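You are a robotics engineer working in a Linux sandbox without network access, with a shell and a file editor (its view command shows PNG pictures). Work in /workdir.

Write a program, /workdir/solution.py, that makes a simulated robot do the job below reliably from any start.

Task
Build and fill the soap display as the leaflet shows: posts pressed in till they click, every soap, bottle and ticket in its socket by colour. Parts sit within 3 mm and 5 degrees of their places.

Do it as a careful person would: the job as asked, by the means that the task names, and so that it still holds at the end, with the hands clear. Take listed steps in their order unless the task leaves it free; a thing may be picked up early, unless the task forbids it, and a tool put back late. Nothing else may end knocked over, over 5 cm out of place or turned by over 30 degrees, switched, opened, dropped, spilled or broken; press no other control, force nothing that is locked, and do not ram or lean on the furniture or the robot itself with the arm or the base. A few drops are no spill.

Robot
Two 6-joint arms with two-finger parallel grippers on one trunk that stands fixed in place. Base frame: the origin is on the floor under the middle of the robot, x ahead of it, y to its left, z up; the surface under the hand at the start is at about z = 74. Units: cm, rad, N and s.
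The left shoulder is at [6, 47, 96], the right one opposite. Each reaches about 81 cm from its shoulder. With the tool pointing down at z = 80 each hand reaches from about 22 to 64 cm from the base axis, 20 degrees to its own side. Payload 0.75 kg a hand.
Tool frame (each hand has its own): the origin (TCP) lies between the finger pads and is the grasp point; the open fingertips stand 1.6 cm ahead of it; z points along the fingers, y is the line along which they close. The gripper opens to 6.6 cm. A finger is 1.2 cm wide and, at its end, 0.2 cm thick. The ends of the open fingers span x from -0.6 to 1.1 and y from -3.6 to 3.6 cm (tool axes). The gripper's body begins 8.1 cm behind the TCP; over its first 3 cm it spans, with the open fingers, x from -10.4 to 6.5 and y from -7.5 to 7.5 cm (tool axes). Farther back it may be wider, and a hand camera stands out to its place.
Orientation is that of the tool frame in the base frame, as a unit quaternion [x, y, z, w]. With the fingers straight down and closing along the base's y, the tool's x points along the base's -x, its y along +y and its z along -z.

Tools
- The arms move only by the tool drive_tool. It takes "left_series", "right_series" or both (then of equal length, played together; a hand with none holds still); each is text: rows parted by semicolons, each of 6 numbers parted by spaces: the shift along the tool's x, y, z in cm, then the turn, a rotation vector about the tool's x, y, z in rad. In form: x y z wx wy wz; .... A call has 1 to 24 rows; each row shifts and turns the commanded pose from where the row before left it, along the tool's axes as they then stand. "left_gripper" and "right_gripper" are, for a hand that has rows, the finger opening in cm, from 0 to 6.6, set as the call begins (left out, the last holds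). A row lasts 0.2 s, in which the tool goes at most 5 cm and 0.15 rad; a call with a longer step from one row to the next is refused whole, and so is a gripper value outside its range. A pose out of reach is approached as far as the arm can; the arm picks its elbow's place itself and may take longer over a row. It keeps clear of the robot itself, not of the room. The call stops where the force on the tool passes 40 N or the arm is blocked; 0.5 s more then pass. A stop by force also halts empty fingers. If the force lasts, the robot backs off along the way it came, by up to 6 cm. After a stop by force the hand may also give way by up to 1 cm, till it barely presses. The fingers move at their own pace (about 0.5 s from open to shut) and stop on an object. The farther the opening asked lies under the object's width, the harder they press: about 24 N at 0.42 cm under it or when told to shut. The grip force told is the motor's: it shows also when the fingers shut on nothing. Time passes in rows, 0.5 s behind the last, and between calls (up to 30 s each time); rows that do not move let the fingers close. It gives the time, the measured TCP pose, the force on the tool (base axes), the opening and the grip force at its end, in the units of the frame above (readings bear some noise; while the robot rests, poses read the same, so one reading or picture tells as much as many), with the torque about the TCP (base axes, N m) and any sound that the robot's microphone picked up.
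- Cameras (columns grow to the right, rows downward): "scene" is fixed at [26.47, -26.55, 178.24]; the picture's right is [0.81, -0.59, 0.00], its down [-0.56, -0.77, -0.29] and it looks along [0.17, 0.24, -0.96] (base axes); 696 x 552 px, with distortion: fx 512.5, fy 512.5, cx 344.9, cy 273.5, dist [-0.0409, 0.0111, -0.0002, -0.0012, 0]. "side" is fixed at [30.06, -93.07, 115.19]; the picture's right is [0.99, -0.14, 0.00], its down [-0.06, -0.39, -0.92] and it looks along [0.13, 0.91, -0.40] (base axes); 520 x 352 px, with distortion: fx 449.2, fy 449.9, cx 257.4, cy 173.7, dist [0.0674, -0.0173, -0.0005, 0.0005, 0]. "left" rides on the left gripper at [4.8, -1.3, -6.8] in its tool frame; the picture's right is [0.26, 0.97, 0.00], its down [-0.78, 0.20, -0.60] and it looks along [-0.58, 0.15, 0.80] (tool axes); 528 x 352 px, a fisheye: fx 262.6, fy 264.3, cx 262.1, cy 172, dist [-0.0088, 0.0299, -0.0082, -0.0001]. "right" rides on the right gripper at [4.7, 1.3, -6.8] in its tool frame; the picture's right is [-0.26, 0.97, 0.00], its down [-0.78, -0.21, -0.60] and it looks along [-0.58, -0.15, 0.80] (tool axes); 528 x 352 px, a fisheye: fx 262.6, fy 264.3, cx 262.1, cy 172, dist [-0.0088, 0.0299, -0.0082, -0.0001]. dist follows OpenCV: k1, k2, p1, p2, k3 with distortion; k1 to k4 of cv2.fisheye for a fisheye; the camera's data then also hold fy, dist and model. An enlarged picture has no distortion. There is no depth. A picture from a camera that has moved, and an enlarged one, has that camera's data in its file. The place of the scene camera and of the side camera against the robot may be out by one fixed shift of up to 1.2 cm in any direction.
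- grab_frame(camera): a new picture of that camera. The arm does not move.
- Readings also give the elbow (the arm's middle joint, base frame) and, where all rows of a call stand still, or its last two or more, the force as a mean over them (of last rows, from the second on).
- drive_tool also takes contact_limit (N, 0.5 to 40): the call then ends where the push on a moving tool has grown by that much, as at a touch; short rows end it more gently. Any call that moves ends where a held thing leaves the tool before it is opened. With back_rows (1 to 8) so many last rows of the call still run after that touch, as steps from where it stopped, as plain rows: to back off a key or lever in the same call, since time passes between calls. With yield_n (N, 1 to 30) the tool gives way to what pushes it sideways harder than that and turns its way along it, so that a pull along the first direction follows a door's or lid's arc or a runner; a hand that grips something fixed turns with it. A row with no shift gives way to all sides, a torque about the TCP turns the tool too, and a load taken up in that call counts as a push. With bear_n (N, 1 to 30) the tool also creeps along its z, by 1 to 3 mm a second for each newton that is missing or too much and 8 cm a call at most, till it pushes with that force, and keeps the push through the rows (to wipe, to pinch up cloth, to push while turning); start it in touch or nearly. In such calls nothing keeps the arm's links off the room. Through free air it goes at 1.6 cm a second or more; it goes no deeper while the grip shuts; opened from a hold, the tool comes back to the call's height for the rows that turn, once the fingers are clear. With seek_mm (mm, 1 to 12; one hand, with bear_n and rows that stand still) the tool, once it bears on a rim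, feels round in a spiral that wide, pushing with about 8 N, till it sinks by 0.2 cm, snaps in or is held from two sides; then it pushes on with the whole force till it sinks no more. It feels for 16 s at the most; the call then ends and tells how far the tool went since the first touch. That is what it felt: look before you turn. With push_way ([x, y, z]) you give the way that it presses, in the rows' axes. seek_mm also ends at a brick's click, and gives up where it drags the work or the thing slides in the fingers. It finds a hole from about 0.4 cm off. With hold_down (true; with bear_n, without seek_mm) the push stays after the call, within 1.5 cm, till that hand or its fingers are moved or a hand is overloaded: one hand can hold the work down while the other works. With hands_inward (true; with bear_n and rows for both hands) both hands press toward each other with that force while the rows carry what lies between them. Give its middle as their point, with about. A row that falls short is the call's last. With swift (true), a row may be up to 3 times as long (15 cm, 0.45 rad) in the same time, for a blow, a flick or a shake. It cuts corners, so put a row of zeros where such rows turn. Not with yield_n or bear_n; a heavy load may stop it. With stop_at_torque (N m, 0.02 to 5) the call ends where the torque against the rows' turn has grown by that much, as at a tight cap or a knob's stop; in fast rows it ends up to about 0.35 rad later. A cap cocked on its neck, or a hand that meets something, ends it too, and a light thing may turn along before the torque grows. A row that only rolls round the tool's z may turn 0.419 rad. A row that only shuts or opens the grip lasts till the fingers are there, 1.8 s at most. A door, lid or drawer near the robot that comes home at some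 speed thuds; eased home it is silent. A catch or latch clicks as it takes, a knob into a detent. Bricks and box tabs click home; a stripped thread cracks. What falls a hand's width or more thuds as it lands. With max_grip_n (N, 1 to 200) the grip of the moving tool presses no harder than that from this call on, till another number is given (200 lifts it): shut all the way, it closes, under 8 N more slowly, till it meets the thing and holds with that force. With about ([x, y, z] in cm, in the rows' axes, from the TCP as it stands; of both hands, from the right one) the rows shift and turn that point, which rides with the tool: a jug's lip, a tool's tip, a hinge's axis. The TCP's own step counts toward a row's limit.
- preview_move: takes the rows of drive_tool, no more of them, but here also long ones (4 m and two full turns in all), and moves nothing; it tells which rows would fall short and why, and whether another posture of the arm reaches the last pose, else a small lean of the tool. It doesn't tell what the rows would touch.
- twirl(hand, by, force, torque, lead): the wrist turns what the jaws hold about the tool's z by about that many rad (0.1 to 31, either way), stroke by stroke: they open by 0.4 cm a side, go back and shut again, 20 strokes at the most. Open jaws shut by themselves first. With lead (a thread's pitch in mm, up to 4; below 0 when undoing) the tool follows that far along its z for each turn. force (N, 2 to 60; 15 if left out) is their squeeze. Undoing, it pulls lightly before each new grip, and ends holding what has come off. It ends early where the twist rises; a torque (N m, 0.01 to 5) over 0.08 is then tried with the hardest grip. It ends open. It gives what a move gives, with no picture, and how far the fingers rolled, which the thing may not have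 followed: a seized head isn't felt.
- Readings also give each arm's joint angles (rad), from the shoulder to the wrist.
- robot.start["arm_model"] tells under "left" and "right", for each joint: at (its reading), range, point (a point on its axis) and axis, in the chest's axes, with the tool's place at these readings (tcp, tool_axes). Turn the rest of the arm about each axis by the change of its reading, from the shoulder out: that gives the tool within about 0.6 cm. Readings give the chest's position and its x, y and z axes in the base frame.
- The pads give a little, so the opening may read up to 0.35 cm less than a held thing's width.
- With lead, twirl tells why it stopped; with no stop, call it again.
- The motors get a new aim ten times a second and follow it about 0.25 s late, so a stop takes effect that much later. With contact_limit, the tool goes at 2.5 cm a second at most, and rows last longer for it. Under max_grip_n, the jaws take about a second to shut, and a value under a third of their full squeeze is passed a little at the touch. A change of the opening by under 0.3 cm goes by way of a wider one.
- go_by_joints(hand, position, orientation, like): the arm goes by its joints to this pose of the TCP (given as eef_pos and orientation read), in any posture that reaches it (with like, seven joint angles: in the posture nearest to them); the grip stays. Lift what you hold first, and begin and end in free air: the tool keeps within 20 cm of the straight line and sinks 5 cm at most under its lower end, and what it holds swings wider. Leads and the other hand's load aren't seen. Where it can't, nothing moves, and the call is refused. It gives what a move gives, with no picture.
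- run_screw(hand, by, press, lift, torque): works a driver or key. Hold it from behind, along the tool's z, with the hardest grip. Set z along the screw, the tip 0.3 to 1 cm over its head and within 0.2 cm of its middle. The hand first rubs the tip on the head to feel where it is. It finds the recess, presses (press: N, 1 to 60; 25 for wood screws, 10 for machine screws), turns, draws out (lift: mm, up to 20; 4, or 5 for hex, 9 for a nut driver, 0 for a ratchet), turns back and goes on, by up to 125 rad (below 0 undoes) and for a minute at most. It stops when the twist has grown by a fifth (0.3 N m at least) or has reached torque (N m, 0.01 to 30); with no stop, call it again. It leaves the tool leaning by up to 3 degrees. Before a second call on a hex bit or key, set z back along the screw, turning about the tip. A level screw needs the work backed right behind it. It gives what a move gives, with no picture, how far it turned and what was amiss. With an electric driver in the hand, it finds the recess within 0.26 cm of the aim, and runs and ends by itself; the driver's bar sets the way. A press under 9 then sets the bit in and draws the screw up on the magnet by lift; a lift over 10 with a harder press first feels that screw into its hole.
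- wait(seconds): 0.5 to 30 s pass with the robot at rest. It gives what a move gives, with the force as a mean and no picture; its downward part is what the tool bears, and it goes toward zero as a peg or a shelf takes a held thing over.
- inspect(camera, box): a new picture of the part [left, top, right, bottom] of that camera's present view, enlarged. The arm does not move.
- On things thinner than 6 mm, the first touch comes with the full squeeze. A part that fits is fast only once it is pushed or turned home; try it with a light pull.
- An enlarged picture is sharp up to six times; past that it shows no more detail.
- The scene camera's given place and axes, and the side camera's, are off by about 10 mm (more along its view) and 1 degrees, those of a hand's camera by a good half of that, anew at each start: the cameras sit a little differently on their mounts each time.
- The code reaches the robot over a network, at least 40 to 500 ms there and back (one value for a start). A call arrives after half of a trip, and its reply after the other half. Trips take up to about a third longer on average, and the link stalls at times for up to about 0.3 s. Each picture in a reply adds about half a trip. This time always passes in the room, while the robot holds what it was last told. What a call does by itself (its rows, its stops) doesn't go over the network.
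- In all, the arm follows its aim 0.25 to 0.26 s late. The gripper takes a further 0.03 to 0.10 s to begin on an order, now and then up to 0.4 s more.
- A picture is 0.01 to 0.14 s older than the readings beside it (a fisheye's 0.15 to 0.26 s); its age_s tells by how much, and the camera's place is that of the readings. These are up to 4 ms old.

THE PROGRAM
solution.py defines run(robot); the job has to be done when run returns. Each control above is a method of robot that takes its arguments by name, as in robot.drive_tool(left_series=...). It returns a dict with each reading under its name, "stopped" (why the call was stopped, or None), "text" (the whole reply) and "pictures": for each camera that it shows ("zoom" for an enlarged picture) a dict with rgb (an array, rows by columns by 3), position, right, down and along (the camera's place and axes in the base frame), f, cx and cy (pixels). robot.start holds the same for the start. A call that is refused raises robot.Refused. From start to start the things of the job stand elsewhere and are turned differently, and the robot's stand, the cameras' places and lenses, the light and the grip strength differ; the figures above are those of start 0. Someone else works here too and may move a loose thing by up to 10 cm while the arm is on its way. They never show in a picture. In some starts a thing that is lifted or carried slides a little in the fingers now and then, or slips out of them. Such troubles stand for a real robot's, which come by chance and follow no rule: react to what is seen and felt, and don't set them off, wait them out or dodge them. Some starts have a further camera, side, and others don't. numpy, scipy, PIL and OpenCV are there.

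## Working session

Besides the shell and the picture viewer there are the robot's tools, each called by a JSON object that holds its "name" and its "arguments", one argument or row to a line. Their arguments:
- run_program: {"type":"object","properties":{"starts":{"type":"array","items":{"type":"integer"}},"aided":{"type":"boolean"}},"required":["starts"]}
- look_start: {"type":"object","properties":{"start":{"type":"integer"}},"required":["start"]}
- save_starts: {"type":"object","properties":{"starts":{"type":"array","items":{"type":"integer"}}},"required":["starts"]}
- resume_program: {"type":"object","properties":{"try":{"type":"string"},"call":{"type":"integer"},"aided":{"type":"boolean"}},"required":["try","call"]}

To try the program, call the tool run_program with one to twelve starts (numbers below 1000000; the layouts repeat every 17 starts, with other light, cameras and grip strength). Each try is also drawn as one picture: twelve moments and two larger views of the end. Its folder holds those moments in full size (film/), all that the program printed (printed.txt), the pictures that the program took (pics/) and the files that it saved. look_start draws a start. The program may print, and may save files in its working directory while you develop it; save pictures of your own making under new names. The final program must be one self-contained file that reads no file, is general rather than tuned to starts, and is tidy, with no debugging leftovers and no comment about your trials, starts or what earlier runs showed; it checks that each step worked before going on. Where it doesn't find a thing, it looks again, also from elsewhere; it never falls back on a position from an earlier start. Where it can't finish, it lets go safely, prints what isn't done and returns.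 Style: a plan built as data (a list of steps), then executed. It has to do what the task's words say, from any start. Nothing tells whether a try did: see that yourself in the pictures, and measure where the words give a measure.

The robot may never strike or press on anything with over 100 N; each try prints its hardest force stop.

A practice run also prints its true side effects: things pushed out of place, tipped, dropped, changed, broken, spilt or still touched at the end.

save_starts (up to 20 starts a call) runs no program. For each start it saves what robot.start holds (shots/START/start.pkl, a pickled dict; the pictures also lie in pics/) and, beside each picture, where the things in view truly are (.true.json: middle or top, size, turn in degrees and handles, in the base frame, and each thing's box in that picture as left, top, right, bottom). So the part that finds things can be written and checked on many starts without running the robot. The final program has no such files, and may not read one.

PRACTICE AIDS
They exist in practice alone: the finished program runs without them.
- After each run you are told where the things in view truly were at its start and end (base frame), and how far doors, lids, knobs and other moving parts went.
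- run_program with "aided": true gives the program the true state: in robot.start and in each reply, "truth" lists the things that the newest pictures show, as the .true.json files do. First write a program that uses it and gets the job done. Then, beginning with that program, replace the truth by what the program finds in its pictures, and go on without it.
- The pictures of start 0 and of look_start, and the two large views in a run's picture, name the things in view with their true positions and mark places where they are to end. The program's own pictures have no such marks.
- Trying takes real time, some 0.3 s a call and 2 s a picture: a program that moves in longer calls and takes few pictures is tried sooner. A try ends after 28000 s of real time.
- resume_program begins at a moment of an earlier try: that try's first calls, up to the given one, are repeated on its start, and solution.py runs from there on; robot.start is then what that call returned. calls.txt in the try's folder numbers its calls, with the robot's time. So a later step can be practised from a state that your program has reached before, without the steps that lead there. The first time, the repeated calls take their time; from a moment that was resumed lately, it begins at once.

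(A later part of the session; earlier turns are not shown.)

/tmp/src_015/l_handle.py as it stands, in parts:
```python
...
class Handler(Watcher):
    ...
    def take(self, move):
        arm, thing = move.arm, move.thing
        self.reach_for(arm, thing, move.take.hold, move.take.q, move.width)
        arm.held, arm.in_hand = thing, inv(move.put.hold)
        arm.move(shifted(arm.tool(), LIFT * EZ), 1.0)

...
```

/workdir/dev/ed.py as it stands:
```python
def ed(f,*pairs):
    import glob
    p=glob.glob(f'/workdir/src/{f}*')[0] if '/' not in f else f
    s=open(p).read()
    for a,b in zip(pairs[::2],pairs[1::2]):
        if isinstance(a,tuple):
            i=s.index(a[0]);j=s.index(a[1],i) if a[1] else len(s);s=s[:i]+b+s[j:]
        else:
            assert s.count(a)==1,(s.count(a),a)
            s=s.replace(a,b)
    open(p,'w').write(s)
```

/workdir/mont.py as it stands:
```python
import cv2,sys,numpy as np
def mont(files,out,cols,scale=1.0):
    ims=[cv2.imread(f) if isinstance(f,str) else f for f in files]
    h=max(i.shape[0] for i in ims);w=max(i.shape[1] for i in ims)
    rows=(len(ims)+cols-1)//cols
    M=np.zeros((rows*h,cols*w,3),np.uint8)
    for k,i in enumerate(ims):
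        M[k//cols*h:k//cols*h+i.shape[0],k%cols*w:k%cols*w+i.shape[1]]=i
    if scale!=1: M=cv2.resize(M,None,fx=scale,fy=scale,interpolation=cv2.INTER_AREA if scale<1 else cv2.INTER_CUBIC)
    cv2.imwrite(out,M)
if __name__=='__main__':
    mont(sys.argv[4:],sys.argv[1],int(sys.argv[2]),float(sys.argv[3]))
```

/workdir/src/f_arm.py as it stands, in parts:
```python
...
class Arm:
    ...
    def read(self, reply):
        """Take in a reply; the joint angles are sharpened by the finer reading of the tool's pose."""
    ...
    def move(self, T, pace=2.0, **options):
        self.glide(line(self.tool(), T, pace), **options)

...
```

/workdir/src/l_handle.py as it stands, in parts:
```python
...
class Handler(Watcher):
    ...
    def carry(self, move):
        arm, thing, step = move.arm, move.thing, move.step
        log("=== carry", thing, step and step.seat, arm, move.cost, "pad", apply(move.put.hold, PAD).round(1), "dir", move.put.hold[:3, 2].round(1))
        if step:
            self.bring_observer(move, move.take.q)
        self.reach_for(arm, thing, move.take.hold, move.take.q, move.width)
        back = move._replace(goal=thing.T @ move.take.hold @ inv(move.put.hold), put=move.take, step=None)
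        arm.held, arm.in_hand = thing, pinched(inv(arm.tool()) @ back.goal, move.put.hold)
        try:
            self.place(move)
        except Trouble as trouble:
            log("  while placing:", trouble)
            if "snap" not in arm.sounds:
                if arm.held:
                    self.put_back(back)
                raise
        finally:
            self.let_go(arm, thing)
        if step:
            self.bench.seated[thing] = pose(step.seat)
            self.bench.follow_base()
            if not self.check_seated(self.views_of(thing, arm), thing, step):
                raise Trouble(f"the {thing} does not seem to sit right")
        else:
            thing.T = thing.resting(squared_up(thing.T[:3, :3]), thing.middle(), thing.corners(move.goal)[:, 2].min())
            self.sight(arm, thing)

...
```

```bash
cd /workdir && cat src/b_kin.py src/g_plan.py; grep -c "refused swing" runs/019*/log.txt | tr '\n' ' '; grep -h "refused swing" runs/019*/log.txt | cut -c1-200 | head -40
```

```text
# ---------------------------------------------------------------- arm kinematics

JOINTS = [0, 1, 3, 4, 5, 6]  # the third of the seven readings is a locked joint


class Chain:
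    """Waist, shoulder, elbow and a roll-pitch-roll wrist, sized from the robot's own arm model."""

    def __init__(self, model, chest):
        points = np.array(model["point"], float)[JOINTS]
        at = np.array(model["at"], float)[JOINTS]
        self.limits = np.array(model["range"], float)[JOINTS]
        self.limits[1, 1] += 0.07  # the shoulder needs less margin than the rest, as it sags beyond its command
        mirror = float(np.sign(model["axis"][0][2]))
        self.signs = np.array([mirror, 1, 1, mirror, 1, mirror])
        self.zero = np.zeros(6)
        self.root = chest @ pose(points[1])
        upper = about_z(-mirror * at[0]) @ (points[2] - points[1])
        self.upper = norm(upper)
        self.crook = math.atan2(upper[0], upper[2]) - at[1]
        self.fore = norm(points[4] - points[2])
        self.hand = norm(np.array(model["tcp"]) - points[4])

    def with_errors(self, errors):
        """The same chain with six offsets to its joint readings and six to its mounting."""
        chain = copy.copy(self)
        chain.zero, chain.root = errors[:6], nudged(self.root, errors[6:12])
        return chain

    def frames(self, q):
        """The poses of the upper arm at the shoulder, the forearm at the elbow, and the tool."""
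        q = np.moveaxis((q + self.zero) * self.signs, -1, 0)
        waist, shoulder = self.root[:3, :3] @ about_z(q[0]), self.root[:3, 3]
        upper = waist @ about_y(q[1] + self.crook)
        fore = waist @ about_y(q[1] + q[2]) @ about_z(q[3])
        tool = fore @ about_y(q[4]) @ about_z(q[5])
        elbow = shoulder + self.upper * upper[..., 2]
        tcp = elbow + self.fore * fore[..., 2] + self.hand * tool[..., 2]
        return pose(shoulder, upper), pose(elbow, fore), pose(tcp, tool)

    def forward(self, q):
        return self.frames(q)[2]

    def axes(self, q):
        """The tool pose, a point on each joint's axis, and the axes."""
        upper, fore, tool = self.frames(q)
        points = np.array([upper[:3, 3]] * 2 + [fore[:3, 3]] + [apply(tool, -self.hand * EZ)] * 3)
        axes = np.array([self.root[:3, 2], upper[:3, 1], upper[:3, 1], fore[:3, 2], fore[:3, 1], tool[:3, 2]])
        return tool, points, axes * self.signs[:, None]

    def jacobian(self, q):
        tool, points, axes = self.axes(q)
        return np.vstack([np.cross(axes, tool[:3, 3] - points).T, axes.T])

    def weight(self, q):
        """The torque (N m) that the arm's own weight puts on each joint."""
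        tool, points, axes = self.axes(q)
        masses = ((0.9, points[2], 2), (0.5, points[3], 3), (0.8, apply(tool, (-1, 0, -10)), 6))
        return sum(0.0981 * mass * np.sum(np.cross(EZ, centre - points) * axes, 1) * (np.arange(6) < joints)
                   for mass, centre, joints in masses)

    def postures(self, T):
        """Both joint sets, wrist flipped and not, for each tool pose; the arm is straight where it falls short."""
        T = inv(self.root) @ T
        x, y, z = np.moveaxis(T[..., :3, 3] - self.hand * T[..., :3, 2], -1, 0)
        cosine = (x * x + y * y + z * z - self.upper ** 2 - self.fore ** 2) / (2 * self.upper * self.fore)
        waist, bend = np.arctan2(y, x), np.arccos(np.clip(cosine, -1, 1))
        lean = np.arctan2(np.hypot(x, y), z) - np.arctan2(self.fore * np.sin(bend), self.upper + self.fore * np.cos(bend))
        W = about_y(-lean - bend) @ about_z(-waist) @ T[..., :3, :3]
        pitch = np.arccos(np.clip(W[..., 2, 2], -1, 1))
        first, last = np.arctan2(W[..., 1, 2], W[..., 0, 2]), np.arctan2(W[..., 2, 1], -W[..., 2, 0])
        both = [np.stack([waist, lean - self.crook, bend + self.crook, wrap(first + flip), sign * pitch, wrap(last + flip)], -1)
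                for flip, sign in ((0, 1), (math.pi, -1))]
        return np.stack(both, -2) * self.signs - self.zero

    def nearest(self, T, q):
        return min(self.postures(T), key=lambda other: norm(other - q))

    def room(self, q):
        """How far the joints are from their limits and the elbow from straight."""
        room = np.minimum(q - self.limits[:, 0], self.limits[:, 1] - q).min(-1)
        return np.minimum(room, q[..., 2] - self.crook - 0.25)

    def strain(self, q):
        """The cost of working in a posture: stretched out, near a limit, or with a straight wrist."""
        room, pitch = self.room(q), np.minimum(np.abs(q[..., 4]), np.abs(q[..., 4] + self.zero[4]))
        cost = excess(q[..., 2] - self.crook, 1.3, 0.6) + excess(room, 0.4, 0.18) + excess(pitch, 0.7, 0.35)
        return np.where((room > 0.1) & (pitch > 0.2), cost, np.inf)


def finger_boxes(opening):
    """The fingers as flights of steps: x range, inner and outer face, z range."""
    steps = (((-0.3, 1.0), 0.0, 0.4, (1.1, 1.6)), ((-0.6, 1.2), 0.0, 0.65, (0.4, 1.1)), ((-1.0, 1.4), 0.0, 1.05, (-0.6, 0.4)),
             ((-1.4, 1.6), 0.1, 1.6, (-1.5, -0.6)), ((-2.3, 2.0), 0.2, 2.5, (-3.2, -1.5)), ((-3.3, 2.5), 0.3, 2.8, (-8.1, -3.2)))
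    return [box(x, (side * (opening / 2 + inner), side * (opening / 2 + outer)), z)
            for x, inner, outer, z in steps for side in (-1, 1)]


def finger_hulls(opening):
    """The fingers more coarsely."""
    steps = (((-3.3, 2.5), 2.8, (-8.1, -1.5)), ((-1.4, 1.6), 1.6, (-1.5, 1.6)))
    return [box(x, (side * opening / 2, side * (opening / 2 + outer)), z) for x, outer, z in steps for side in (-1, 1)]


PALM_BOXES = [box((-4.4, 2.8), (-7.7, 7.7), (-11.6, -7.9)), box((-3.6, 3.3), (-3.1, 3.1), (-23.0, -11.6)),
              box((-12.2, -3.6), (-2.7, 2.7), (-15.0, -9.2))]
CAMERA_BOX = box((2.8, 6.8), (-2.9, 2.9), (-11.0, -6.3))
FOREARM_BOX, UPPER_ARM_BOX = box((-3.5, 3.5), (-4.2, 4.2), (-3, 30)), box((-4, 6), (-5, 5), (0, 33))
BEAM_BOX = box((-15, 17), (-60, 60), (60, 83))
PEDESTAL_BOXES = [box((-15, 15), (39 * side, 55 * side), (60, 98)) for side in (-1, 1)]


def hand_boxes(opening):
    return finger_boxes(opening) + PALM_BOXES + [CAMERA_BOX]


# ---------------------------------------------------------------- choosing grips and paths

PAD = np.array([0.35, 0, 1.1])  # where the fingers touch, in the tool's frame
Grip = namedtuple("Grip", "T width cost")  # the tool's pose in the part's frame
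Stance = namedtuple("Stance", "cost hold q")  # hold: the grip's T, turned by one of the part's symmetries

# for each kind: the axis along which the fingers close, the width there, the places to touch (x, y and z values, the
# best first), how far the hand may lean (degrees), and a cost
HOLDS = {
    "base": [(EY, 3.92, (COLUMNS[::2], [-6.24], [-0.3]), 50, 0), (EX, 1.22, ([-13.9, 13.9], [SOAP_ROW], [-0.3]), 20, 0)],
    "support": [(EY, 5.2, ([-0.45, 0.45], [0], [3.0, 3.8, 4.6]), 130, 0), (EY, 3.2, ([-0.45, 0.45], [0], [6.4]), 110, 3),
                (EZ, 5.5, ([-0.45, 0.45], [-2.5, 2.5], [2.75]), 180, 3), (EX, 1.2, ([0], [-1, 0, 1], [3.8]), 130, 0)],
    "shelf": [(EY, 5.2, ([0], [0], [0.9, 1.2]), 80, 0), (EY, 5.2, ([-2.5, 2.5], [0], [0.9, 1.2]), 80, 2)],
    "post": [(EX, 1.6, ([0], [-0.3, 0.3], [10.5, 12, 14]), 130, 0), (EY, 1.4, ([-0.3, 0.3], [0], [10.5, 12, 14]), 130, 0)],
    "header": [(EY, 0.6, ([0], [0], [4.8, 5.7]), 90, 0), (EY, 0.6, ([-2.5, 2.5], [0], [4.8, 5.7]), 90, 2)],
    "bottle": [(EX, 3.2, ([0], [0], [3.6, 4.4, 5.2]), 110, 0)],
    "soap": [(EX, 4.0, ([0], [-0.45, 0, 0.45], [4.4, 5.0, 5.5]), 110, 0), (EY, 2.6, ([0], [0], [4.4, 5.2]), 110, 0)],
    "ticket": [(EX, 3.3, ([0], [0], [2.2, 2.6]), 110, 0), (EY, 0.5, ([0], [0], [2.2, 2.6]), 110, 0),
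               (EX, 3.3, ([0], [-0.55, 0.55], [2.3]), 130, 4)],
}
LIFT, SLIP = 4.0, 2.0  # a part is raised by the one, and may slide down in the fingers by the other
SPREAD_TO_TAKE, SPREAD_TO_LEAVE = 1.5, 0.6


def grips_for(kind):
    grips, own = [], stacked(Thing(kind, None, np.eye(4)).boxes())
    for axis, width, places, lean, cost in HOLDS[kind]:
        for *point, sign, angle in itertools.product(*places, (1, -1), np.radians(np.arange(-lean, lean + 1, 10))):
            y, z = sign * axis, rot(axis * angle) @ (EX if axis[2] else -EZ)
            R = np.c_[np.cross(y, z), y, z]
            grips.append(Grip(pose(point - R @ PAD, R), width, cost + 2 * (point[2] - places[2][0]) / own[1][0, 2]))
    grips = Grip(*map(np.array, zip(*grips)))
    palm, halves = stacked(PALM_BOXES + [CAMERA_BOX])
    return pick_row(grips, clearance(grips.T[:, None] @ palm, halves, own) > 0.4)


def pick_row(table, index):
    return type(table)(*(column[index] for column in table))


GRIPS = {kind: grips_for(kind) for kind in HOLDS}


def symmetries(kind):
    return pose(R=about_z(np.arange(0, 6.2, {"bottle": math.pi / 9, "base": 2 * math.pi}.get(kind, math.pi))))


def backed_off(T, by):
    return T @ pose(-by * EZ)


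def stand_off(T, by=4.5):
    """A tool pose on the way to or from a grip: the last stretch is vertical, the one before runs along the fingers."""
    return shifted(backed_off(T, by), 1.2 * EZ)


def effort(chain, T):
    """The strain of working at tool poses, with room to lift and to back off, and the better posture for each."""
    q = chain.postures(T)
    cost = chain.strain(q)
    for other in (shifted(T, LIFT * EZ), stand_off(T)):
        beside = chain.postures(other)
        cost = cost + 0.3 * chain.strain(beside) + np.where(np.abs(beside - q).max(-1) < 0.9, 0, np.inf)
    better = cost.argmin(-1)[..., None]
    return np.take_along_axis(cost, better, -1)[..., 0], np.take_along_axis(q, better[..., None], -2)[..., 0, :]


def crowding(T, openings, obstacles):
    """The cost of the hand's nearness to obstacles at tool poses and on its ways in and out."""
    cost = np.zeros(len(T))
    for opening in np.unique(openings):
        fingers, palm = finger_boxes(min(opening, 6.6)), PALM_BOXES + [CAMERA_BOX]
        for (local, halves), least, ample in ((stacked(palm), 0.3, 2.0), (stacked(fingers), 0.1, 0.7)):
            room = np.where((openings == opening) & np.isfinite(cost), ample, 0)
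            for at in (T, stand_off(T), shifted(T, LIFT * EZ), stand_off(T, 1.5)):
                open_ = room > least
                if open_.any():
                    room[open_] = np.minimum(room[open_], clearance(at[open_, None] @ local, halves, obstacles, ample))
            cost += np.where(openings == opening, np.where(room > least, 2 * excess(room, ample, least), np.inf), 0)
    return cost


def stances(arm, kind, T, grips, spread_, obstacles):
    """For each grip, the best way in which an arm can hold a part that lies at T."""
    holds = symmetries(kind)[:, None] @ grips.T
    cost, q = effort(arm.chain, T @ holds)
    ok = np.isfinite(cost) & ((T @ holds)[..., 2, 2] < 0.2)
    cost[~ok] = np.inf
    cost[ok] += crowding(T @ holds[ok], np.broadcast_to(grips.width + spread_, ok.shape)[ok], obstacles)
    ok = np.isfinite(cost)
    if ok.any():
        room = clearance(arm.chain.frames(q[ok])[1][:, None] @ FOREARM_BOX[0], FOREARM_BOX[1], obstacles)
        body = np.minimum(arm.body_room(q[ok]), arm.body_room(arm.chain.postures(stand_off(T @ holds[ok]))).min(-1))
        cost[ok] += np.where((room > 1.0) & (body > 0.6), excess(room, 3.0, 1.5), np.inf)
    best, each = cost.argmin(0), np.arange(cost.shape[1])
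    return Stance(cost[best, each], holds[best, each], q[best, each])


class Router:
    """Finds joint-space ways for an arm, and what it holds, round obstacles."""

    SWEEP = np.array([70, 70, 50, 25, 25, 14])  # cm that the arm's parts move for a rad of each joint

    def __init__(self, arm, obstacles, margin):
        self.arm, self.chain, self.obstacles, self.margin = arm, arm.chain, obstacles, margin
        load = [b for slip in (0, SLIP) if arm.held for b in arm.held.boxes(shifted(arm.in_hand, -slip * arm.tool()[2, :3]))]
        self.local, halves = stacked(finger_hulls(arm.opening) + PALM_BOXES + [CAMERA_BOX] + load)
        self.halves = np.vstack([UPPER_ARM_BOX[1], FOREARM_BOX[1], halves])

    def rooms(self, q):
        """For each posture, the room round each part of the arm and its load, and that to the robot's body."""
        upper, fore, tool = (frame[:, None] for frame in self.chain.frames(q))
        poses, cap = np.concatenate([upper @ UPPER_ARM_BOX[0], fore @ FOREARM_BOX[0], tool @ self.local], 1), self.margin + 0.1
        return np.c_[clearance(poses[:, :, None], self.halves[:, None], self.obstacles, cap), self.arm.body_room(q, cap)]

    def room(self, q):
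        return self.rooms(q).min(1)

    def gate(self, q):
        """The nearest posture in the open to which a straight way leads from q: upward, back along the fingers or between."""
        T, best = self.chain.forward(q), (-np.inf, q)
        for way in unit([EZ, EZ - T[:3, 2], 0.1 * EZ - T[:3, 2]]):
            ray = [q]
            for far in range(1, 14):
                ray.append(self.chain.nearest(shifted(T, far * way), ray[-1]))
            ray = np.array(ray)
            rooms = self.rooms(ray)
            safe = np.all(rooms > np.minimum(rooms[0] - 0.2, 1.2), axis=1) & (self.chain.room(ray) > 0.08)
            safe &= np.abs(np.diff(ray, axis=0, prepend=ray[:1])).max(1) < 0.2
            for far in range(1 + np.cumprod(safe[1:]).sum()):
                best = max(best, (rooms[far].min() + rooms[far].mean() - 0.04 * far, ray[far]), key=lambda pair: pair[0])
        return best[1]

    def clear(self, a, b):
        q = np.linspace(a, b, 3 + int(norm((b - a) * self.SWEEP) / 1.5))
        tcp = self.chain.forward(q)[:, :3, 3]
        if np.linalg.norm(tcp - np.linspace(tcp[0], tcp[-1], len(q)), axis=1).max() > 16 or \
                tcp[:, 2].min() < min(tcp[0, 2], tcp[-1, 2]) - 3.5:
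            return False
        needed = self.margin
        for end, rooms in self.ends:
            needed = np.minimum(needed, rooms - 0.3 + 0.1 * np.linalg.norm((q - end) * self.SWEEP, axis=1, keepdims=True))
        return all(np.all(self.rooms(q[first::3]) >= needed[first::3]) for first in range(3))

    def stops(self, start, goal, count, random):
        """Postures to pass through: above and behind both ends, and between them."""
        ends = np.array([start, goal])[random.integers(2, size=count)]
        T = self.chain.forward(ends)
        T = shifted(T, random.uniform(0, 20, (count, 1)) * EZ - random.uniform(0, 12, (count, 1)) * T[:, :3, 2]
                    + random.uniform(0, 0.25, (count, 1)) * (self.chain.root[:3, 3] - T[:, :3, 3]) * [1, 1, 0])
        near = np.array([self.chain.nearest(*pair) for pair in zip(T, ends)])
        between = near + random.uniform(0, 1, (count, 1)) * (near[::-1] - near) + random.normal(size=(count, 6)) * 8 / self.SWEEP
        q = np.vstack([near, between])
        q = q[(self.chain.room(q) > 0.08) & (np.abs(q[:, 4]) > 0.15)]
        return q[self.room(q) > self.margin] if len(q) else q

    def route(self, start, goal):
        """The postures of a short way: the shortest path through random stops, its legs checked only when used."""
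        self.ends = list(zip((start, goal), self.rooms(np.array([start, goal]))))
        if self.clear(start, goal):
            return [goal]
        for count in (30, 120):
            nodes = np.vstack([start, goal, self.stops(start, goal, count, np.random.default_rng(count))])
            lengths = np.linalg.norm((nodes[:, None] - nodes) * self.SWEEP, axis=2) + 20
            checked = set()
            for _ in range(12 * count):
                distance, before = dijkstra(lengths, indices=0, return_predecessors=True)
                if np.isinf(distance[1]):
                    break
                path = [1]
                while path[0]:
                    path.insert(0, before[path[0]])
                for leg in zip(path, path[1:]):
                    if leg not in checked and not self.clear(*nodes[list(leg)]):
                        lengths[leg] = lengths[leg[::-1]] = np.inf
                        break
                    checked.add(leg)
                else:
                    return list(nodes[path[1:]])
        return None
runs/019_start187/log.txt:16 runs/019_start188/log.txt:3 runs/019_start190/log.txt:11 runs/019_start192/log.txt:3 runs/019_start194/log.txt:1 runs/019_start196/log.txt:7 runs/019_start198/log.txt:4 runs/019_start199/log.txt:12 runs/019_start200/log.txt:5 runs/019_start201/log.txt:8 runs/019_start202/log.txt:12 runs/019_start203/log.txt:13 [268 319] refused swing [-0.338  0.384  2.036 -2.473 -1.444  0.464] [-0.2    0.227  1.856  0.252  0.151  0.651] it found no way there; nothing moved
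[416 535] refused swing [0.05  0.364 1.921 0.206 1.019 0.532] [ 0.085  0.656  1.537  1.494  1.503 -2.226] it found no way there; nothing moved
[470 598] refused swing [0.39  0.358 2.004 0.077 0.795 0.295] [ 0.202 -0.014  2.097 -0.116  0.306  1.83 ] it found no way there; nothing moved
[471 603] refused swing [ 0.2   -0.01   2.093 -0.113  0.316  1.82 ] [ 0.271  0.56   2.121 -1.348 -1.501  0.42 ] it found no way there; nothing moved
[520 662] refused swing [-0.072  0.725  1.233  0.639  1.281  1.299] [ 0.639  0.298  1.039 -0.473  1.095 -2.127] it found no way there; nothing moved
[600 746] refused swing [-0.219  0.272  2.19  -2.311 -1.458  0.592] [ 0.32   0.407  1.672 -0.023 -0.21  -1.612] it found no way there; nothing moved
[638 794] refused swing [0.031 0.213 1.923 0.833 1.185 1.044] [ 0.995  0.583  1.294 -0.295  0.611 -2.659] it found no way there; nothing moved
[688 862] refused swing [0.007 0.334 1.705 0.798 1.011 1.55 ] [ 1.102  0.484  1.411 -0.409  0.629 -2.48 ] it found no way there; nothing moved
[726 921] refused swing [ 0.046  0.459  1.774  1.359  1.037 -2.176] [ 1.074  0.263  1.595 -0.413  0.914  0.58 ] it found no way there; nothing moved
[757 962] refused swing [ 0.85   0.346  2.08  -1.087  0.738 -1.101] [ 0.76   0.202  1.511 -0.117  0.829  1.132] it found no way there; nothing moved
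[792 1011] refused swing [ 0.346  0.134  2.546 -1.363 -0.649  0.661] [ 0.383 -0.013  1.828  0.898  1.024 -1.39 ] it found no way there; nothing moved
[831 1060] refused swing [ 0.692  0.805  1.126 -0.566  1.19  -1.5  ] [ 0.684  0.361  1.38  -0.218  0.653  0.882] it found no way there; nothing moved
[864 1103] refused swing [ 0.676  0.977  0.855 -0.24   0.67  -2.732] [0.696 0.215 1.668 0.003 0.281 0.494] it found no way there; nothing moved
[866 1114] refused swing [ 0.699  0.224  1.666 -0.009  0.278  0.51 ] [0.851 0.363 1.708 0.716 0.582 2.08 ] it found no way there; nothing moved
[896 1149] refused swing [ 0.183  0.44   2.164 -1.141 -0.717  0.594] [ 0.823 -0.023  2.214  1.588  0.528 -1.892] it found no way there; nothing moved
[1028 1296] refused swing [ 0.908  0.49   1.71  -0.401  0.789 -1.944] [ 0.915  0.172  1.42  -0.175  0.932  1.131] it found no way there; nothing moved
[102 181] refused swing [-0.247  0.435  1.506  0.412  1.239  1.464] [ 0.533  0.998  1.056  1.563  0.848 -1.914] it found no way there; nothing moved
[211 302] refused swing [-0.171  0.223  2.302  0.552  0.78   0.977] [-0.054  0.554  1.856  1.422  1.27  -2.371] it found no way there; nothing moved
[478 646] refused swing [0.278 0.291 1.719 0.031 1.168 0.347] [ 0.163  0.258  1.875 -1.241 -0.822  0.791] it found no way there; nothing moved
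[271 483] refused swing [1.113 0.754 1.282 0.103 0.931 2.498] [ 1.089  0.594  1.543  0.453 -0.551  0.302] it found no way there; nothing moved
[302 538] refused swing [ 1.015  0.059  2.313  2.079 -0.738 -1.281] [ 0.65   0.04   2.211 -0.981  0.234  1.145] it found no way there; nothing moved
[304 549] refused swing [ 0.649  0.042  2.218 -0.991  0.229  1.159] [ 0.792  0.403  2.123 -1.009  0.84   2.244] it found no way there; nothing moved
[428 748] refused swing [ 0.082  0.555  1.841  1.399  0.677 -0.698] [ 1.161  0.297  1.28  -0.998  1.074  1.28 ] it found no way there; nothing moved
[461 806] refused swing [ 0.078  0.31   1.813  0.918  1.82  -2.34 ] [ 1.188  0.341  1.623  1.626 -0.72  -1.381] it found no way there; nothing moved
[494 863] refused swing [ 0.877  0.258  1.697  1.235  1.532 -1.291] [ 1.225  0.724  1.302  1.561 -0.752 -1.277] it found no way there; nothing moved
[552 955] refused swing [ 0.02  -0.024  2.508 -2.439 -0.925  0.906] [ 0.777  0.26   1.706 -0.893  0.457  0.903] it found no way there; nothing moved
[581 1003] refused swing [ 0.439  0.57   1.896 -0.553 -0.446  0.363] [ 1.218 -0.001  1.869  2.022 -0.768 -1.734] it found no way there; nothing moved
[653 1114] refused swing [ 1.263  0.018  2.044 -1.241  0.932  1.804] [ 1.25   0.64   1.578  1.606 -0.706 -1.183] it found no way there; nothing moved
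[712 1211] refused swing [ 0.898  0.644  1.927 -0.97  -0.84   0.464] [ 1.38  -0.037  1.913 -1.623  0.793  1.565] it found no way there; nothing moved
[877 1458] refused swing [0.679 0.611 1.54  0.312 1.383 0.533] [ 1.095  0.296  1.282  1.659 -0.397  1.009] it found no way there; nothing moved
[156 263] refused swing [-0.063 -0.071  2.382 -2.754 -1.037 -2.25 ] [ 0.268  0.577  2.02  -1.336 -1.049  0.553] it found no way there; nothing moved
[261 446] refused swing [0.907 0.316 1.862 0.822 0.229 1.56 ] [ 0.912  0.652  1.616  0.282 -0.934 -0.843] it found no way there; nothing moved
[399 639] refused swing [-0.385  0.414  1.923  0.998  1.518 -2.32 ] [ 1.219  0.251  1.388 -0.986  1.203  1.485] it found no way there; nothing moved
[127 223] refused swing [0.857 0.058 2.217 0.71  0.675 1.73 ] [ 0.143  0.846  1.325  1.202  1.214 -2.082] it found no way there; nothing moved
[552 809] refused swing [ 0.453  0.351  2.017 -0.037  0.779  0.473] [ 0.286 -0.028  2.116 -0.206  0.311  1.995] it found no way there; nothing moved
[553 814] refused swing [ 0.284 -0.025  2.115 -0.187  0.311  1.97 ] [ 0.804  0.562  2.134 -0.862 -1.253  0.331] it found no way there; nothing moved
[639 930] refused swing [0.108 0.759 1.244 0.725 1.199 1.372] [ 0.969  0.525  0.538 -0.441  1.546 -0.652] it found no way there; nothing moved
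[642 944] refused swing [ 0.966  0.524  0.548 -0.443  1.546 -0.652] [ 1.234  0.724  0.536 -0.691  1.603 -2.023] it found no way there; nothing moved
[733 1062] refused swing [-0.301  0.492  2.117 -2.153 -1.23   0.595] [ 0.225  0.032  2.168  0.117 -0.314 -1.71 ] it found no way there; nothing moved
[735 1071] refused swing [ 0.224  0.041  2.172  0.124 -0.325 -1.713] [ 0.549  0.006  2.259  1.613  0.634 -1.987] it found no way there; nothing moved
```

```bash
cd /workdir && python3 - <<'E'
exec(open('/workdir/dev/ed.py').read())
ed('l_','put=move.take, step=None)','put=move.take._replace(hold=move.put.hold), step=None)')
E
dev/lr 019_start190 901 975 230 | grep -v "hover"; dev/tr 019_start190 915 960 "purple price" | cut -c1-80 | sed "s/('purple price ticket',//" | tr '\n' ' '; dev/tr 019_start190 915 960 "display base"
```

```text
901 measure [[.95 40] [.66 33]] ties [389 187] [.003 .001 ] sd [.11 .11 .03]
901 verify blue ticket [. .03 .02 0 . 0] .802
901 saved real 2281 TRUTH blue price ticket [. 0 ] tilt 0
901 === carry purple ticket (11.2 -6.7 -1.2 left arm 1.299 pad [. . 2.6] dir [. .8 -.6]
903 look right arm 500 hidden .0 dist 28.365 [0 .9 -.4]
905 sight purple ticket .86 [-.345 -.085 -.043]
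910 shut [.18 -.03 .03] 3.19 3.3
917 measure [[.55 31] [.42 30]] ties [461 152] [-.1 .081 -.001] sd [.11 .1 .03]
917 gauge .48 pad [-.09 -.25 2.55] turn [-.01 .02 -.01] off [.03 .19 3.56 -.02 .01 .01] 3.19
922 sink -.01 .19 1.20 8| .09 .05 1.21 7| .15 -.09 1.18 10| 
926 measure [[.56 32] [.09 6]] ties [379 137] [.001 -.009 0] sd [.11 .1 .03]
926 gauge .314 pad [-.16 -.05 2.59] turn [.01 .07 -.01] off [.05 -.27 2.3 -.06 -.01 -.02] 3.19
932 sink .01 -.00 1.16 6| .04 -.12 1.14 8| .06 -.29 1.11 10| 
936 measure [[.64 38] [.57 43]] ties [398 128] [-.007 .033 .002] sd [.11 .1 .03]
936 gauge .609 pad [-.04 -.38 3.12] turn [-.03 -.07 -.01] off [-.05 .66 1.93 .07 .02 .02] 3.19
947 sink .05 .14 .87 4| .04 .10 .59 5| .05 .07 .20 4| .07 -.02 -.27 5| .08 -.02 -.55 8| .18 -.11 -.58 10| 
950 measure [[.7 19] [.53 19]] ties [220 107] [.043 .005 0] sd [.11 .11 .03]
950 gauge .613 pad [-.03 -.33 3.07] turn [.01 .05 .01] off [.05 -.02 -.56 -.04 .01 -.01] 3.19
953 measure [[.37 22] [.55 39]] ties [419 130] [-.021 .004 .001] sd [.11 .1 .03]
953 gauge .473 pad [.05 -.31 2.92] turn [0 .01 -.01] off [-.25 -.18 2.37 -.06 .01 ] 3.19
961 sink -.12 -.03 1.10 4| -.20 -.15 .82 4| -.19 -.26 .80 7| -.16 -.38 .78 9| -.12 -.47 .78 13| 
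964 look right arm 500 hidden .0 dist 38.266 [-.1 .5 -.9]
966 measure [[.45 25] [.86 55]] ties [377 219] [.019 .026 .001] sd [.11 .1 .03]
966 gauge .672 pad [.06 -.06 3.15] turn [0 .01 .02] off [.34 -.14 2.29 0 .02 -.02] 3.19
974 sink -.06 .02 1.17 3| -.11 .17 .55 4| -.15 .25 -.05 5| -.13 .23 -.59 6| -.08 .17 -.60 10| 
915  37.5, -11.0, 80.2, -114.0, 0) 916  37.5, -11.0, 80.3, -114.0, 0) 918  37.4, -10.8, 78.5, -115.0, 1) 919  37.3, -10.7, 78.2, -115.0, 1) 920  37.3, -10.6, 77.9, -115.0, 1) 921  37.4, -10.7, 77.9, -115.0, 1) 922  37.4, -10.9, 77.9, -115.0, 1) 923  37.4, -10.9, 77.9, -116.0, 1) 924  37.5, -10.9, 79.0, -116.0, 1) 926  37.5, -10.9, 79.1, -116.0, 1) 927  37.7, -10.8, 78.3, -115.0, 5) 928  37.6, -10.6, 77.9, -115.0, 5) 929  37.6, -10.8, 78.2, -115.0, 5) 930  37.6, -10.8, 77.9, -115.0, 5) 931  37.6, -11.0, 77.9, -115.0, 5) 932  37.7, -11.1, 77.9, -115.0, 5) 934  37.7, -11.1, 79.2, -115.0, 5) 937  36.8, -11.3, 78.9, -117.0, 1) 938  37.2, -10.7, 78.6, -116.0, 1) 940  37.3, -10.7, 78.6, -116.0, 1) 941  37.2, -10.8, 78.6, -116.0, 1) 942  37.2, -10.8, 78.1, -116.0, 1) 943  37.2, -10.8, 77.8, -116.0, 1) 944  37.2, -10.9, 77.4, -116.0, 1) 945  37.2, -10.9, 77.0, -116.0, 1) 946  37.2, -10.9, 76.7, -116.0, 1) 947  37.3, -11.0, 76.7, -116.0, 3) 948  37.3, -11.0, 76.7, -116.0, 4) 951  37.3, -10.7, 79.5, -116.0, 3) 954  37.4, -11.2, 78.9, -116.0, 1) 955  37.3, -10.6, 78.4, -116.0, 1) 956  37.2, -11.0, 78.7, -117.0, 0) 957  37.1, -10.9, 78.2, -116.0, 0) 958  37.0, -11.1, 77.9, -116.0, 0) 959  37.0, -11.2, 77.9, -116.0, 0) 960  37.0, -11.3, 77.9, -116.0, 0) 915 ('display base', 48.2, -3.8, 75.1, -116.0, 0)
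```

```bash
cd /workdir && d=runs/019_start190/fit; python3 mont.py v/a.png 4 0.9 $d/0917_m_*.jpg $d/0926_m_*.jpg $d/0936_m_*.jpg $d/0966_m_*.jpg; dev/lr 019_start190 975 1192 130 | grep "gauge\|sink" | cut -c1-130 | head -30
```

```text
977 gauge .746 pad [-.02 -.18 3.04] turn [.01 -.07 0] off [.04 .11 -.52 .07 0 -.01] 3.19
980 gauge .667 pad [-.15 . 3.22] turn [. .1 -.02] off [.1 -.37 2.38 -.03 -.01 ] 3.19
988 sink -.06 .03 .70 4| -.04 -.04 .51 7| .01 -.14 .49 7| .06 -.38 .50 11| .11 -.52 .48 14| 
992 gauge .672 pad [-.02 .07 3.49] turn [. -.02 .01] off [.33 .38 2.09 .02 . -.01] 3.19
999 sink -.05 .22 .69 3| -.03 .22 .29 6| .05 -.01 .27 7| .19 -.24 .24 11| 
1002 gauge .713 pad [-.16 .24 4.24] turn [. .04 0] off [.24 -.12 -.51 -.04 -.01 0] 3.19
1005 gauge .527 pad [-.09 .34 4.22] turn [0 -.04 -.01] off [.25 0 1.74 0 -.02 .01] 3.19
1014 sink -.06 .07 .73 4| -.05 .04 .20 6| -.04 .01 -.32 5| .04 -.15 -.49 6| .10 -.30 -.50 7| 
1017 gauge .652 pad [-.07 .26 4.25] turn [0 .05 .01] off [.17 .04 -.5 -.05 .01 -.01] 3.19
1021 gauge .469 pad [-.16 .17 4.21] turn [.01 -.01 -.02] off [.15 .02 2.48 -.04 -.01 -.01] 3.19
1030 sink .10 -.01 .69 5| .07 .02 .16 5| .07 -.01 -.34 4| .07 -.07 -.45 7| 
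1033 gauge .506 pad [-.13 . 4.26] turn [0 .01 .03] off [-.13 .16 -.53 -.01 .03 -.01] 3.19
1036 gauge .346 pad [-.08 -.02 4.24] turn [.01 .01 -.01] off [-.36 .05 2.33 -.02 .02 -.01] 3.19
1042 sink .08 .01 .92 4| .07 .04 .51 4| .04 .05 -.09 5| .02 .02 -.41 4| .09 -.08 -.50 7| 
1045 gauge .568 pad [-.04 -.37 4.27] turn [-.03 -.03 .01] off [-.12 .53 -.55 .03 .02 .02] 3.19
1048 gauge .355 pad [-.08 -.27 4.28] turn [.02 .06 0] off [-.13 .09 2.28 -.03 .01 ] 3.19
1059 sink -.17 -.00 1.09 3| -.15 .04 .68 5| -.18 .02 .30 3| -.19 .09 -.14 2| -.20 .12 -.49 4| -.23 .10 -.65 7| -.20 .05 -.93 4| -.
1062 gauge .375 pad [-.02 -.44 4.26] turn [-.02 -.02 0] off [-.06 -.04 -1.4 .02 .02 ] 3.19
1065 gauge .416 pad [-.14 -.12 4.26] turn [.03 .03 -.01] off [.12 -.48 2.39 -.01 -.01 -.02] 3.19
1073 sink -.12 .09 .84 5| -.10 .13 .25 6| -.11 .19 -.37 5| -.07 .01 -.52 6| -.04 -.08 -.53 9| 
1076 gauge .357 pad [-.15 -.05 4.25] turn [-.02 -.02 .01] off [.02 -.03 -.56 .03 .02 .01] 3.19
1080 gauge .418 pad [-.18 .19 4.27] turn [. 0 .01] off [-.24 -.48 2.43 .03 .03 ] 3.19
1087 sink -.09 -.01 1.17 4| -.11 .10 .62 5| -.10 .09 .09 5| -.07 .05 -.47 4| .02 -.14 -.54 7| 
1090 gauge .697 pad [-.2 .35 4.21] turn [. -.05 -.01] off [.22 .06 -.54 .06 -.01 ] 3.19
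1093 gauge .527 pad [-.3 .61 4.21] turn [-.01 -.06 -.01] off [.08 -.01 2.3 .12 -.01 .01] 3.19
1102 sink .12 .07 1.16 4| .09 .07 .72 4| .08 .02 .30 4| .07 .08 -.14 4| .15 .01 -.42 5| .22 -.06 -.46 7| 
1105 gauge .562 pad [0 .15 4.25] turn [0 .06 .02] off [-.41 .33 -.49 -.06 .02 0] 3.19
1108 gauge .558 pad [-.12 .18 4.22] turn [-.02 -.05 -.02] off [-.41 .34 2.37 -.01 .01 .02] 3.19
1116 sink .03 .01 .78 4| -.02 .05 .19 3| -.12 -.15 -.02 4| -.14 -.00 -.44 4| -.16 -.12 -.45 7| 
1119 gauge .598 pad [-.08 .22 4.24] turn [.02 .06 .02] off [.11 -.4 -.49 -.05 . -.03] 3.19
```

View /workdir/v/a.png

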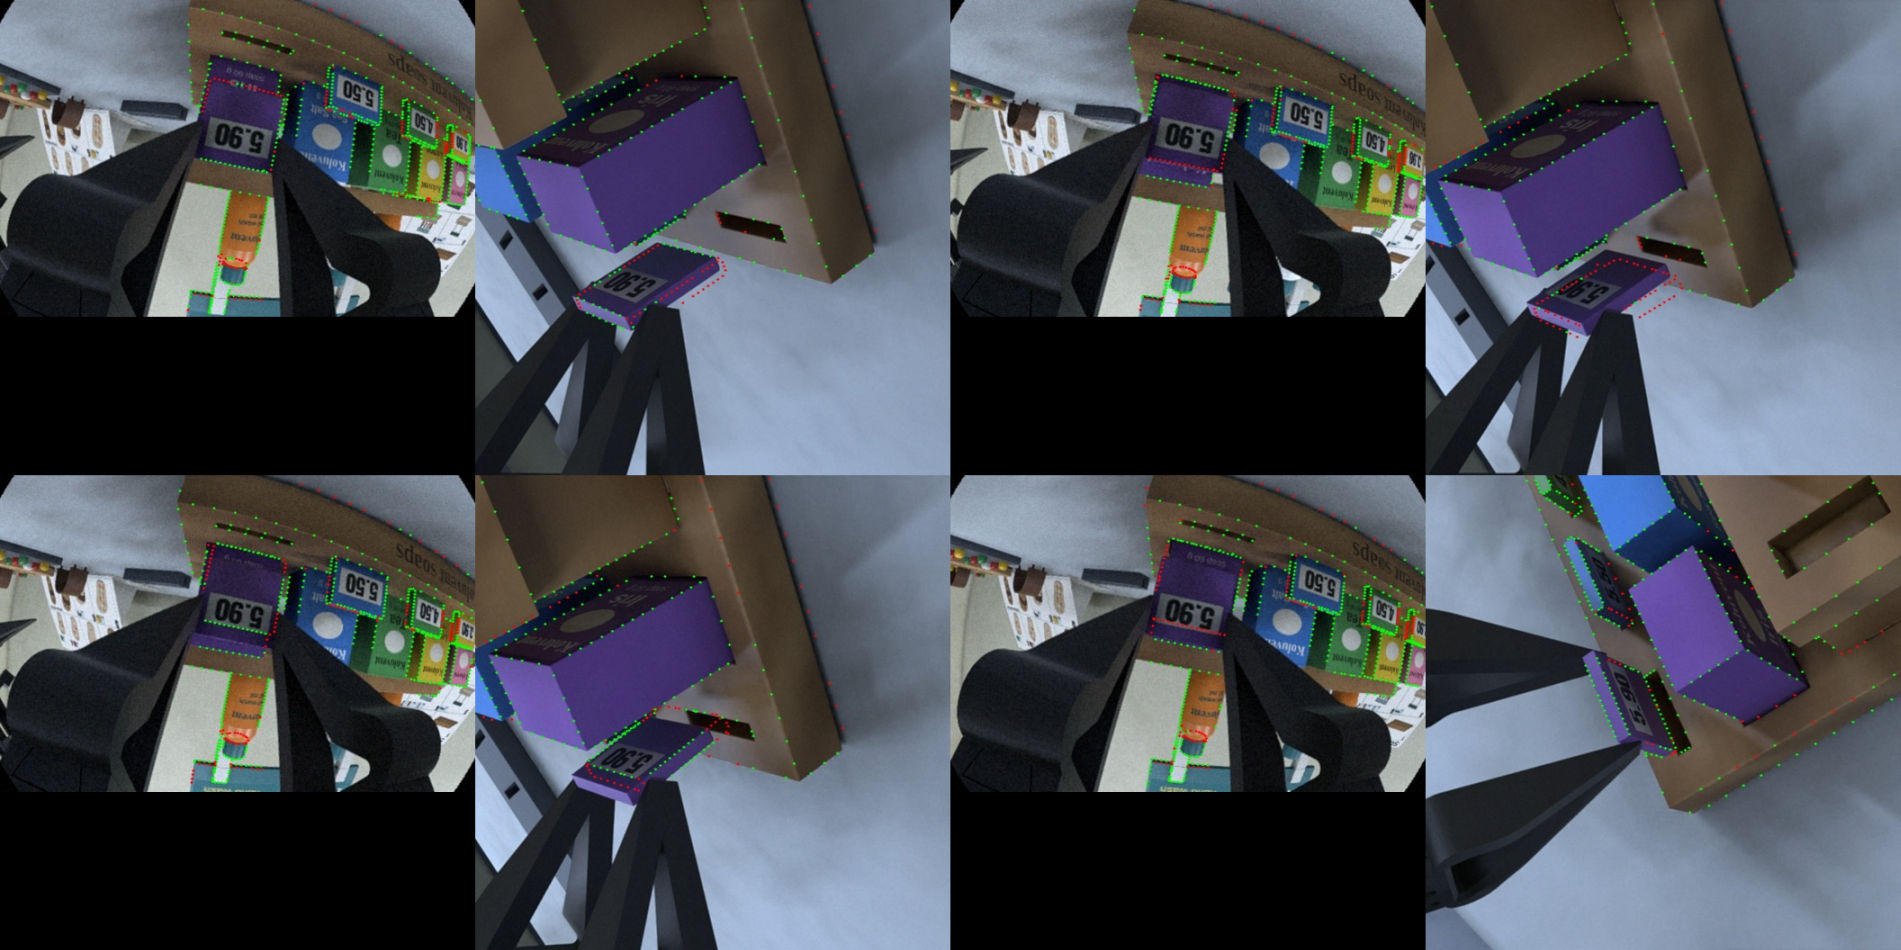

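```bash
cd /workdir; dev/lr 019_start187 91 175 150 | grep "===\|gauge\|sink\|shut" | sed 's/turn \[[^]]*\]//'; dev/tr 019_start187 105 175 "shelf support" | cut -c1-80 | sed "s/('shelf support',//" | tr '\n' ' '; dev/tr 019_start187 100 260 "display base"; dev/tr 019_start187 225 245 "shelf support" | tail -2
```

```text
91 === carry wood support (-12.3 2.6 0 right arm 3.529 pad [.4 0 4.6] dir [-.9 . -.3]
99 shut [.03 -.04 -.05] 5.1 5.2
107 gauge .783 pad [.48 .09 4.44]  off [-.03 -.01 3.43 . 0 -.01] 5.1
112 sink -.01 .01 1.08 5| .02 .01 1.06 7| .06 .13 1.05 9| 
117 gauge .759 pad [.48 .08 4.43]  off [-.09 .05 2.36 -.01 -.01 .01] 5.08
122 sink -.04 -.00 1.22 4| -.04 -.00 1.04 7| -.03 .04 1.03 8| -.00 .10 1.03 9| 
127 gauge .745 pad [.47 .08 4.42]  off [-.07 .11 2.16 -.01 -.02 ] 5.08
132 sink .08 -.18 1.13 4| .16 -.13 1.05 5| .22 -.09 1.01 8| 
137 gauge .749 pad [.47 .09 4.42]  off [.19 .36 2.22 . 0 0] 5.08
143 sink .04 .13 1.16 5| .07 .24 1.17 7| .22 .40 1.13 10| 
149 gauge .916 pad [.46 .09 4.43]  off [-.61 .43 2.2 . .01 .01] 5.08
154 sink -.02 .08 1.11 5| .01 .10 1.11 6| .04 .20 1.09 10| 
159 gauge .888 pad [.46 .08 4.42]  off [-.03 .04 2.2 -.01 -.03 ] 5.08
165 sink .03 -.00 1.23 3| .06 .02 1.08 6| .11 .06 1.08 6| .23 .12 1.07 9| 
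170 gauge .889 pad [.45 .09 4.42]  off [-.07 .51 2.21 .01 . 0] 5.08
175 sink .07 .13 1.14 6| .09 .22 1.12 9| 
105  35.2, -40.3, 74.6, 117.0, 90) ('shelf support', 52.1, 4.3, 108  52.1, 4.4, 80.0, 86.0, 1) 109  52.3, 4.4, 80.3, 86.0, 0) 110  52.3, 4.4, 80.0, 86.0, 0) 112  52.3, 4.4, 80.0, 86.0, 1) 113  52.3, 4.4, 80.0, 87.0, 1) 114  52.2, 4.4, 81.3, 87.0, 1) 118  52.3, 4.4, 80.4, 86.0, 0) 119  52.2, 4.4, 80.1, 86.0, 0) 120  52.3, 4.3, 79.9, 86.0, 0) 121  52.3, 4.4, 79.9, 86.0, 0) 122  52.3, 4.4, 79.9, 86.0, 1) 124  52.3, 4.4, 81.2, 86.0, 2) 128  52.2, 4.4, 80.3, 87.0, 1) 129  52.3, 4.2, 80.5, 86.0, 1) 130  52.4, 4.1, 80.1, 86.0, 1) 131  52.5, 4.1, 80.1, 86.0, 1) 132  52.5, 4.1, 80.0, 86.0, 1) 134  52.5, 4.1, 81.2, 86.0, 1) 138  52.6, 4.1, 80.3, 86.0, 0) 139  52.5, 4.2, 80.3, 86.0, 1) 140  52.5, 4.5, 80.3, 86.0, 1) 141  52.4, 4.6, 80.1, 86.0, 1) 142  52.5, 4.7, 80.1, 86.0, 1) 143  52.6, 4.8, 80.1, 86.0, 1) 144  52.6, 4.9, 80.1, 86.0, 1) 145  52.6, 4.8, 81.1, 86.0, 0) 150  52.3, 4.5, 80.2, 86.0, 1) 151  52.3, 4.4, 80.3, 86.0, 1) 154  52.3, 4.5, 80.0, 86.0, 1) 156  52.2, 4.4, 81.2, 86.0, 2) 160  52.2, 4.4, 80.4, 86.0, 1) 161  52.4, 4.3, 80.4, 86.0, 1) 162  52.5, 4.2, 80.2, 86.0, 1) 163  52.5, 4.2, 80.0, 86.0, 1) 164  52.6, 4.3, 80.0, 85.0, 1) 165  52.6, 4.3, 80.0, 86.0, 1) 167  52.6, 4.3, 81.2, 86.0, 1) 171  52.4, 4.4, 80.4, 85.0, 1) 172  52.5, 4.5, 80.6, 85.0, 1) 173  52.2, 4.5, 80.1, 86.0, 1) 174  52.3, 4.7, 80.1, 86.0, 1) 100 ('display base', 48.7, -7.8, 75.1, -94.0, 0)
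244 ('shelf support', 52.2, 4.2, 79.3, 86.0, 0)
245 ('shelf support', 52.3, 4.2, 79.0, 86.0, 0)
```

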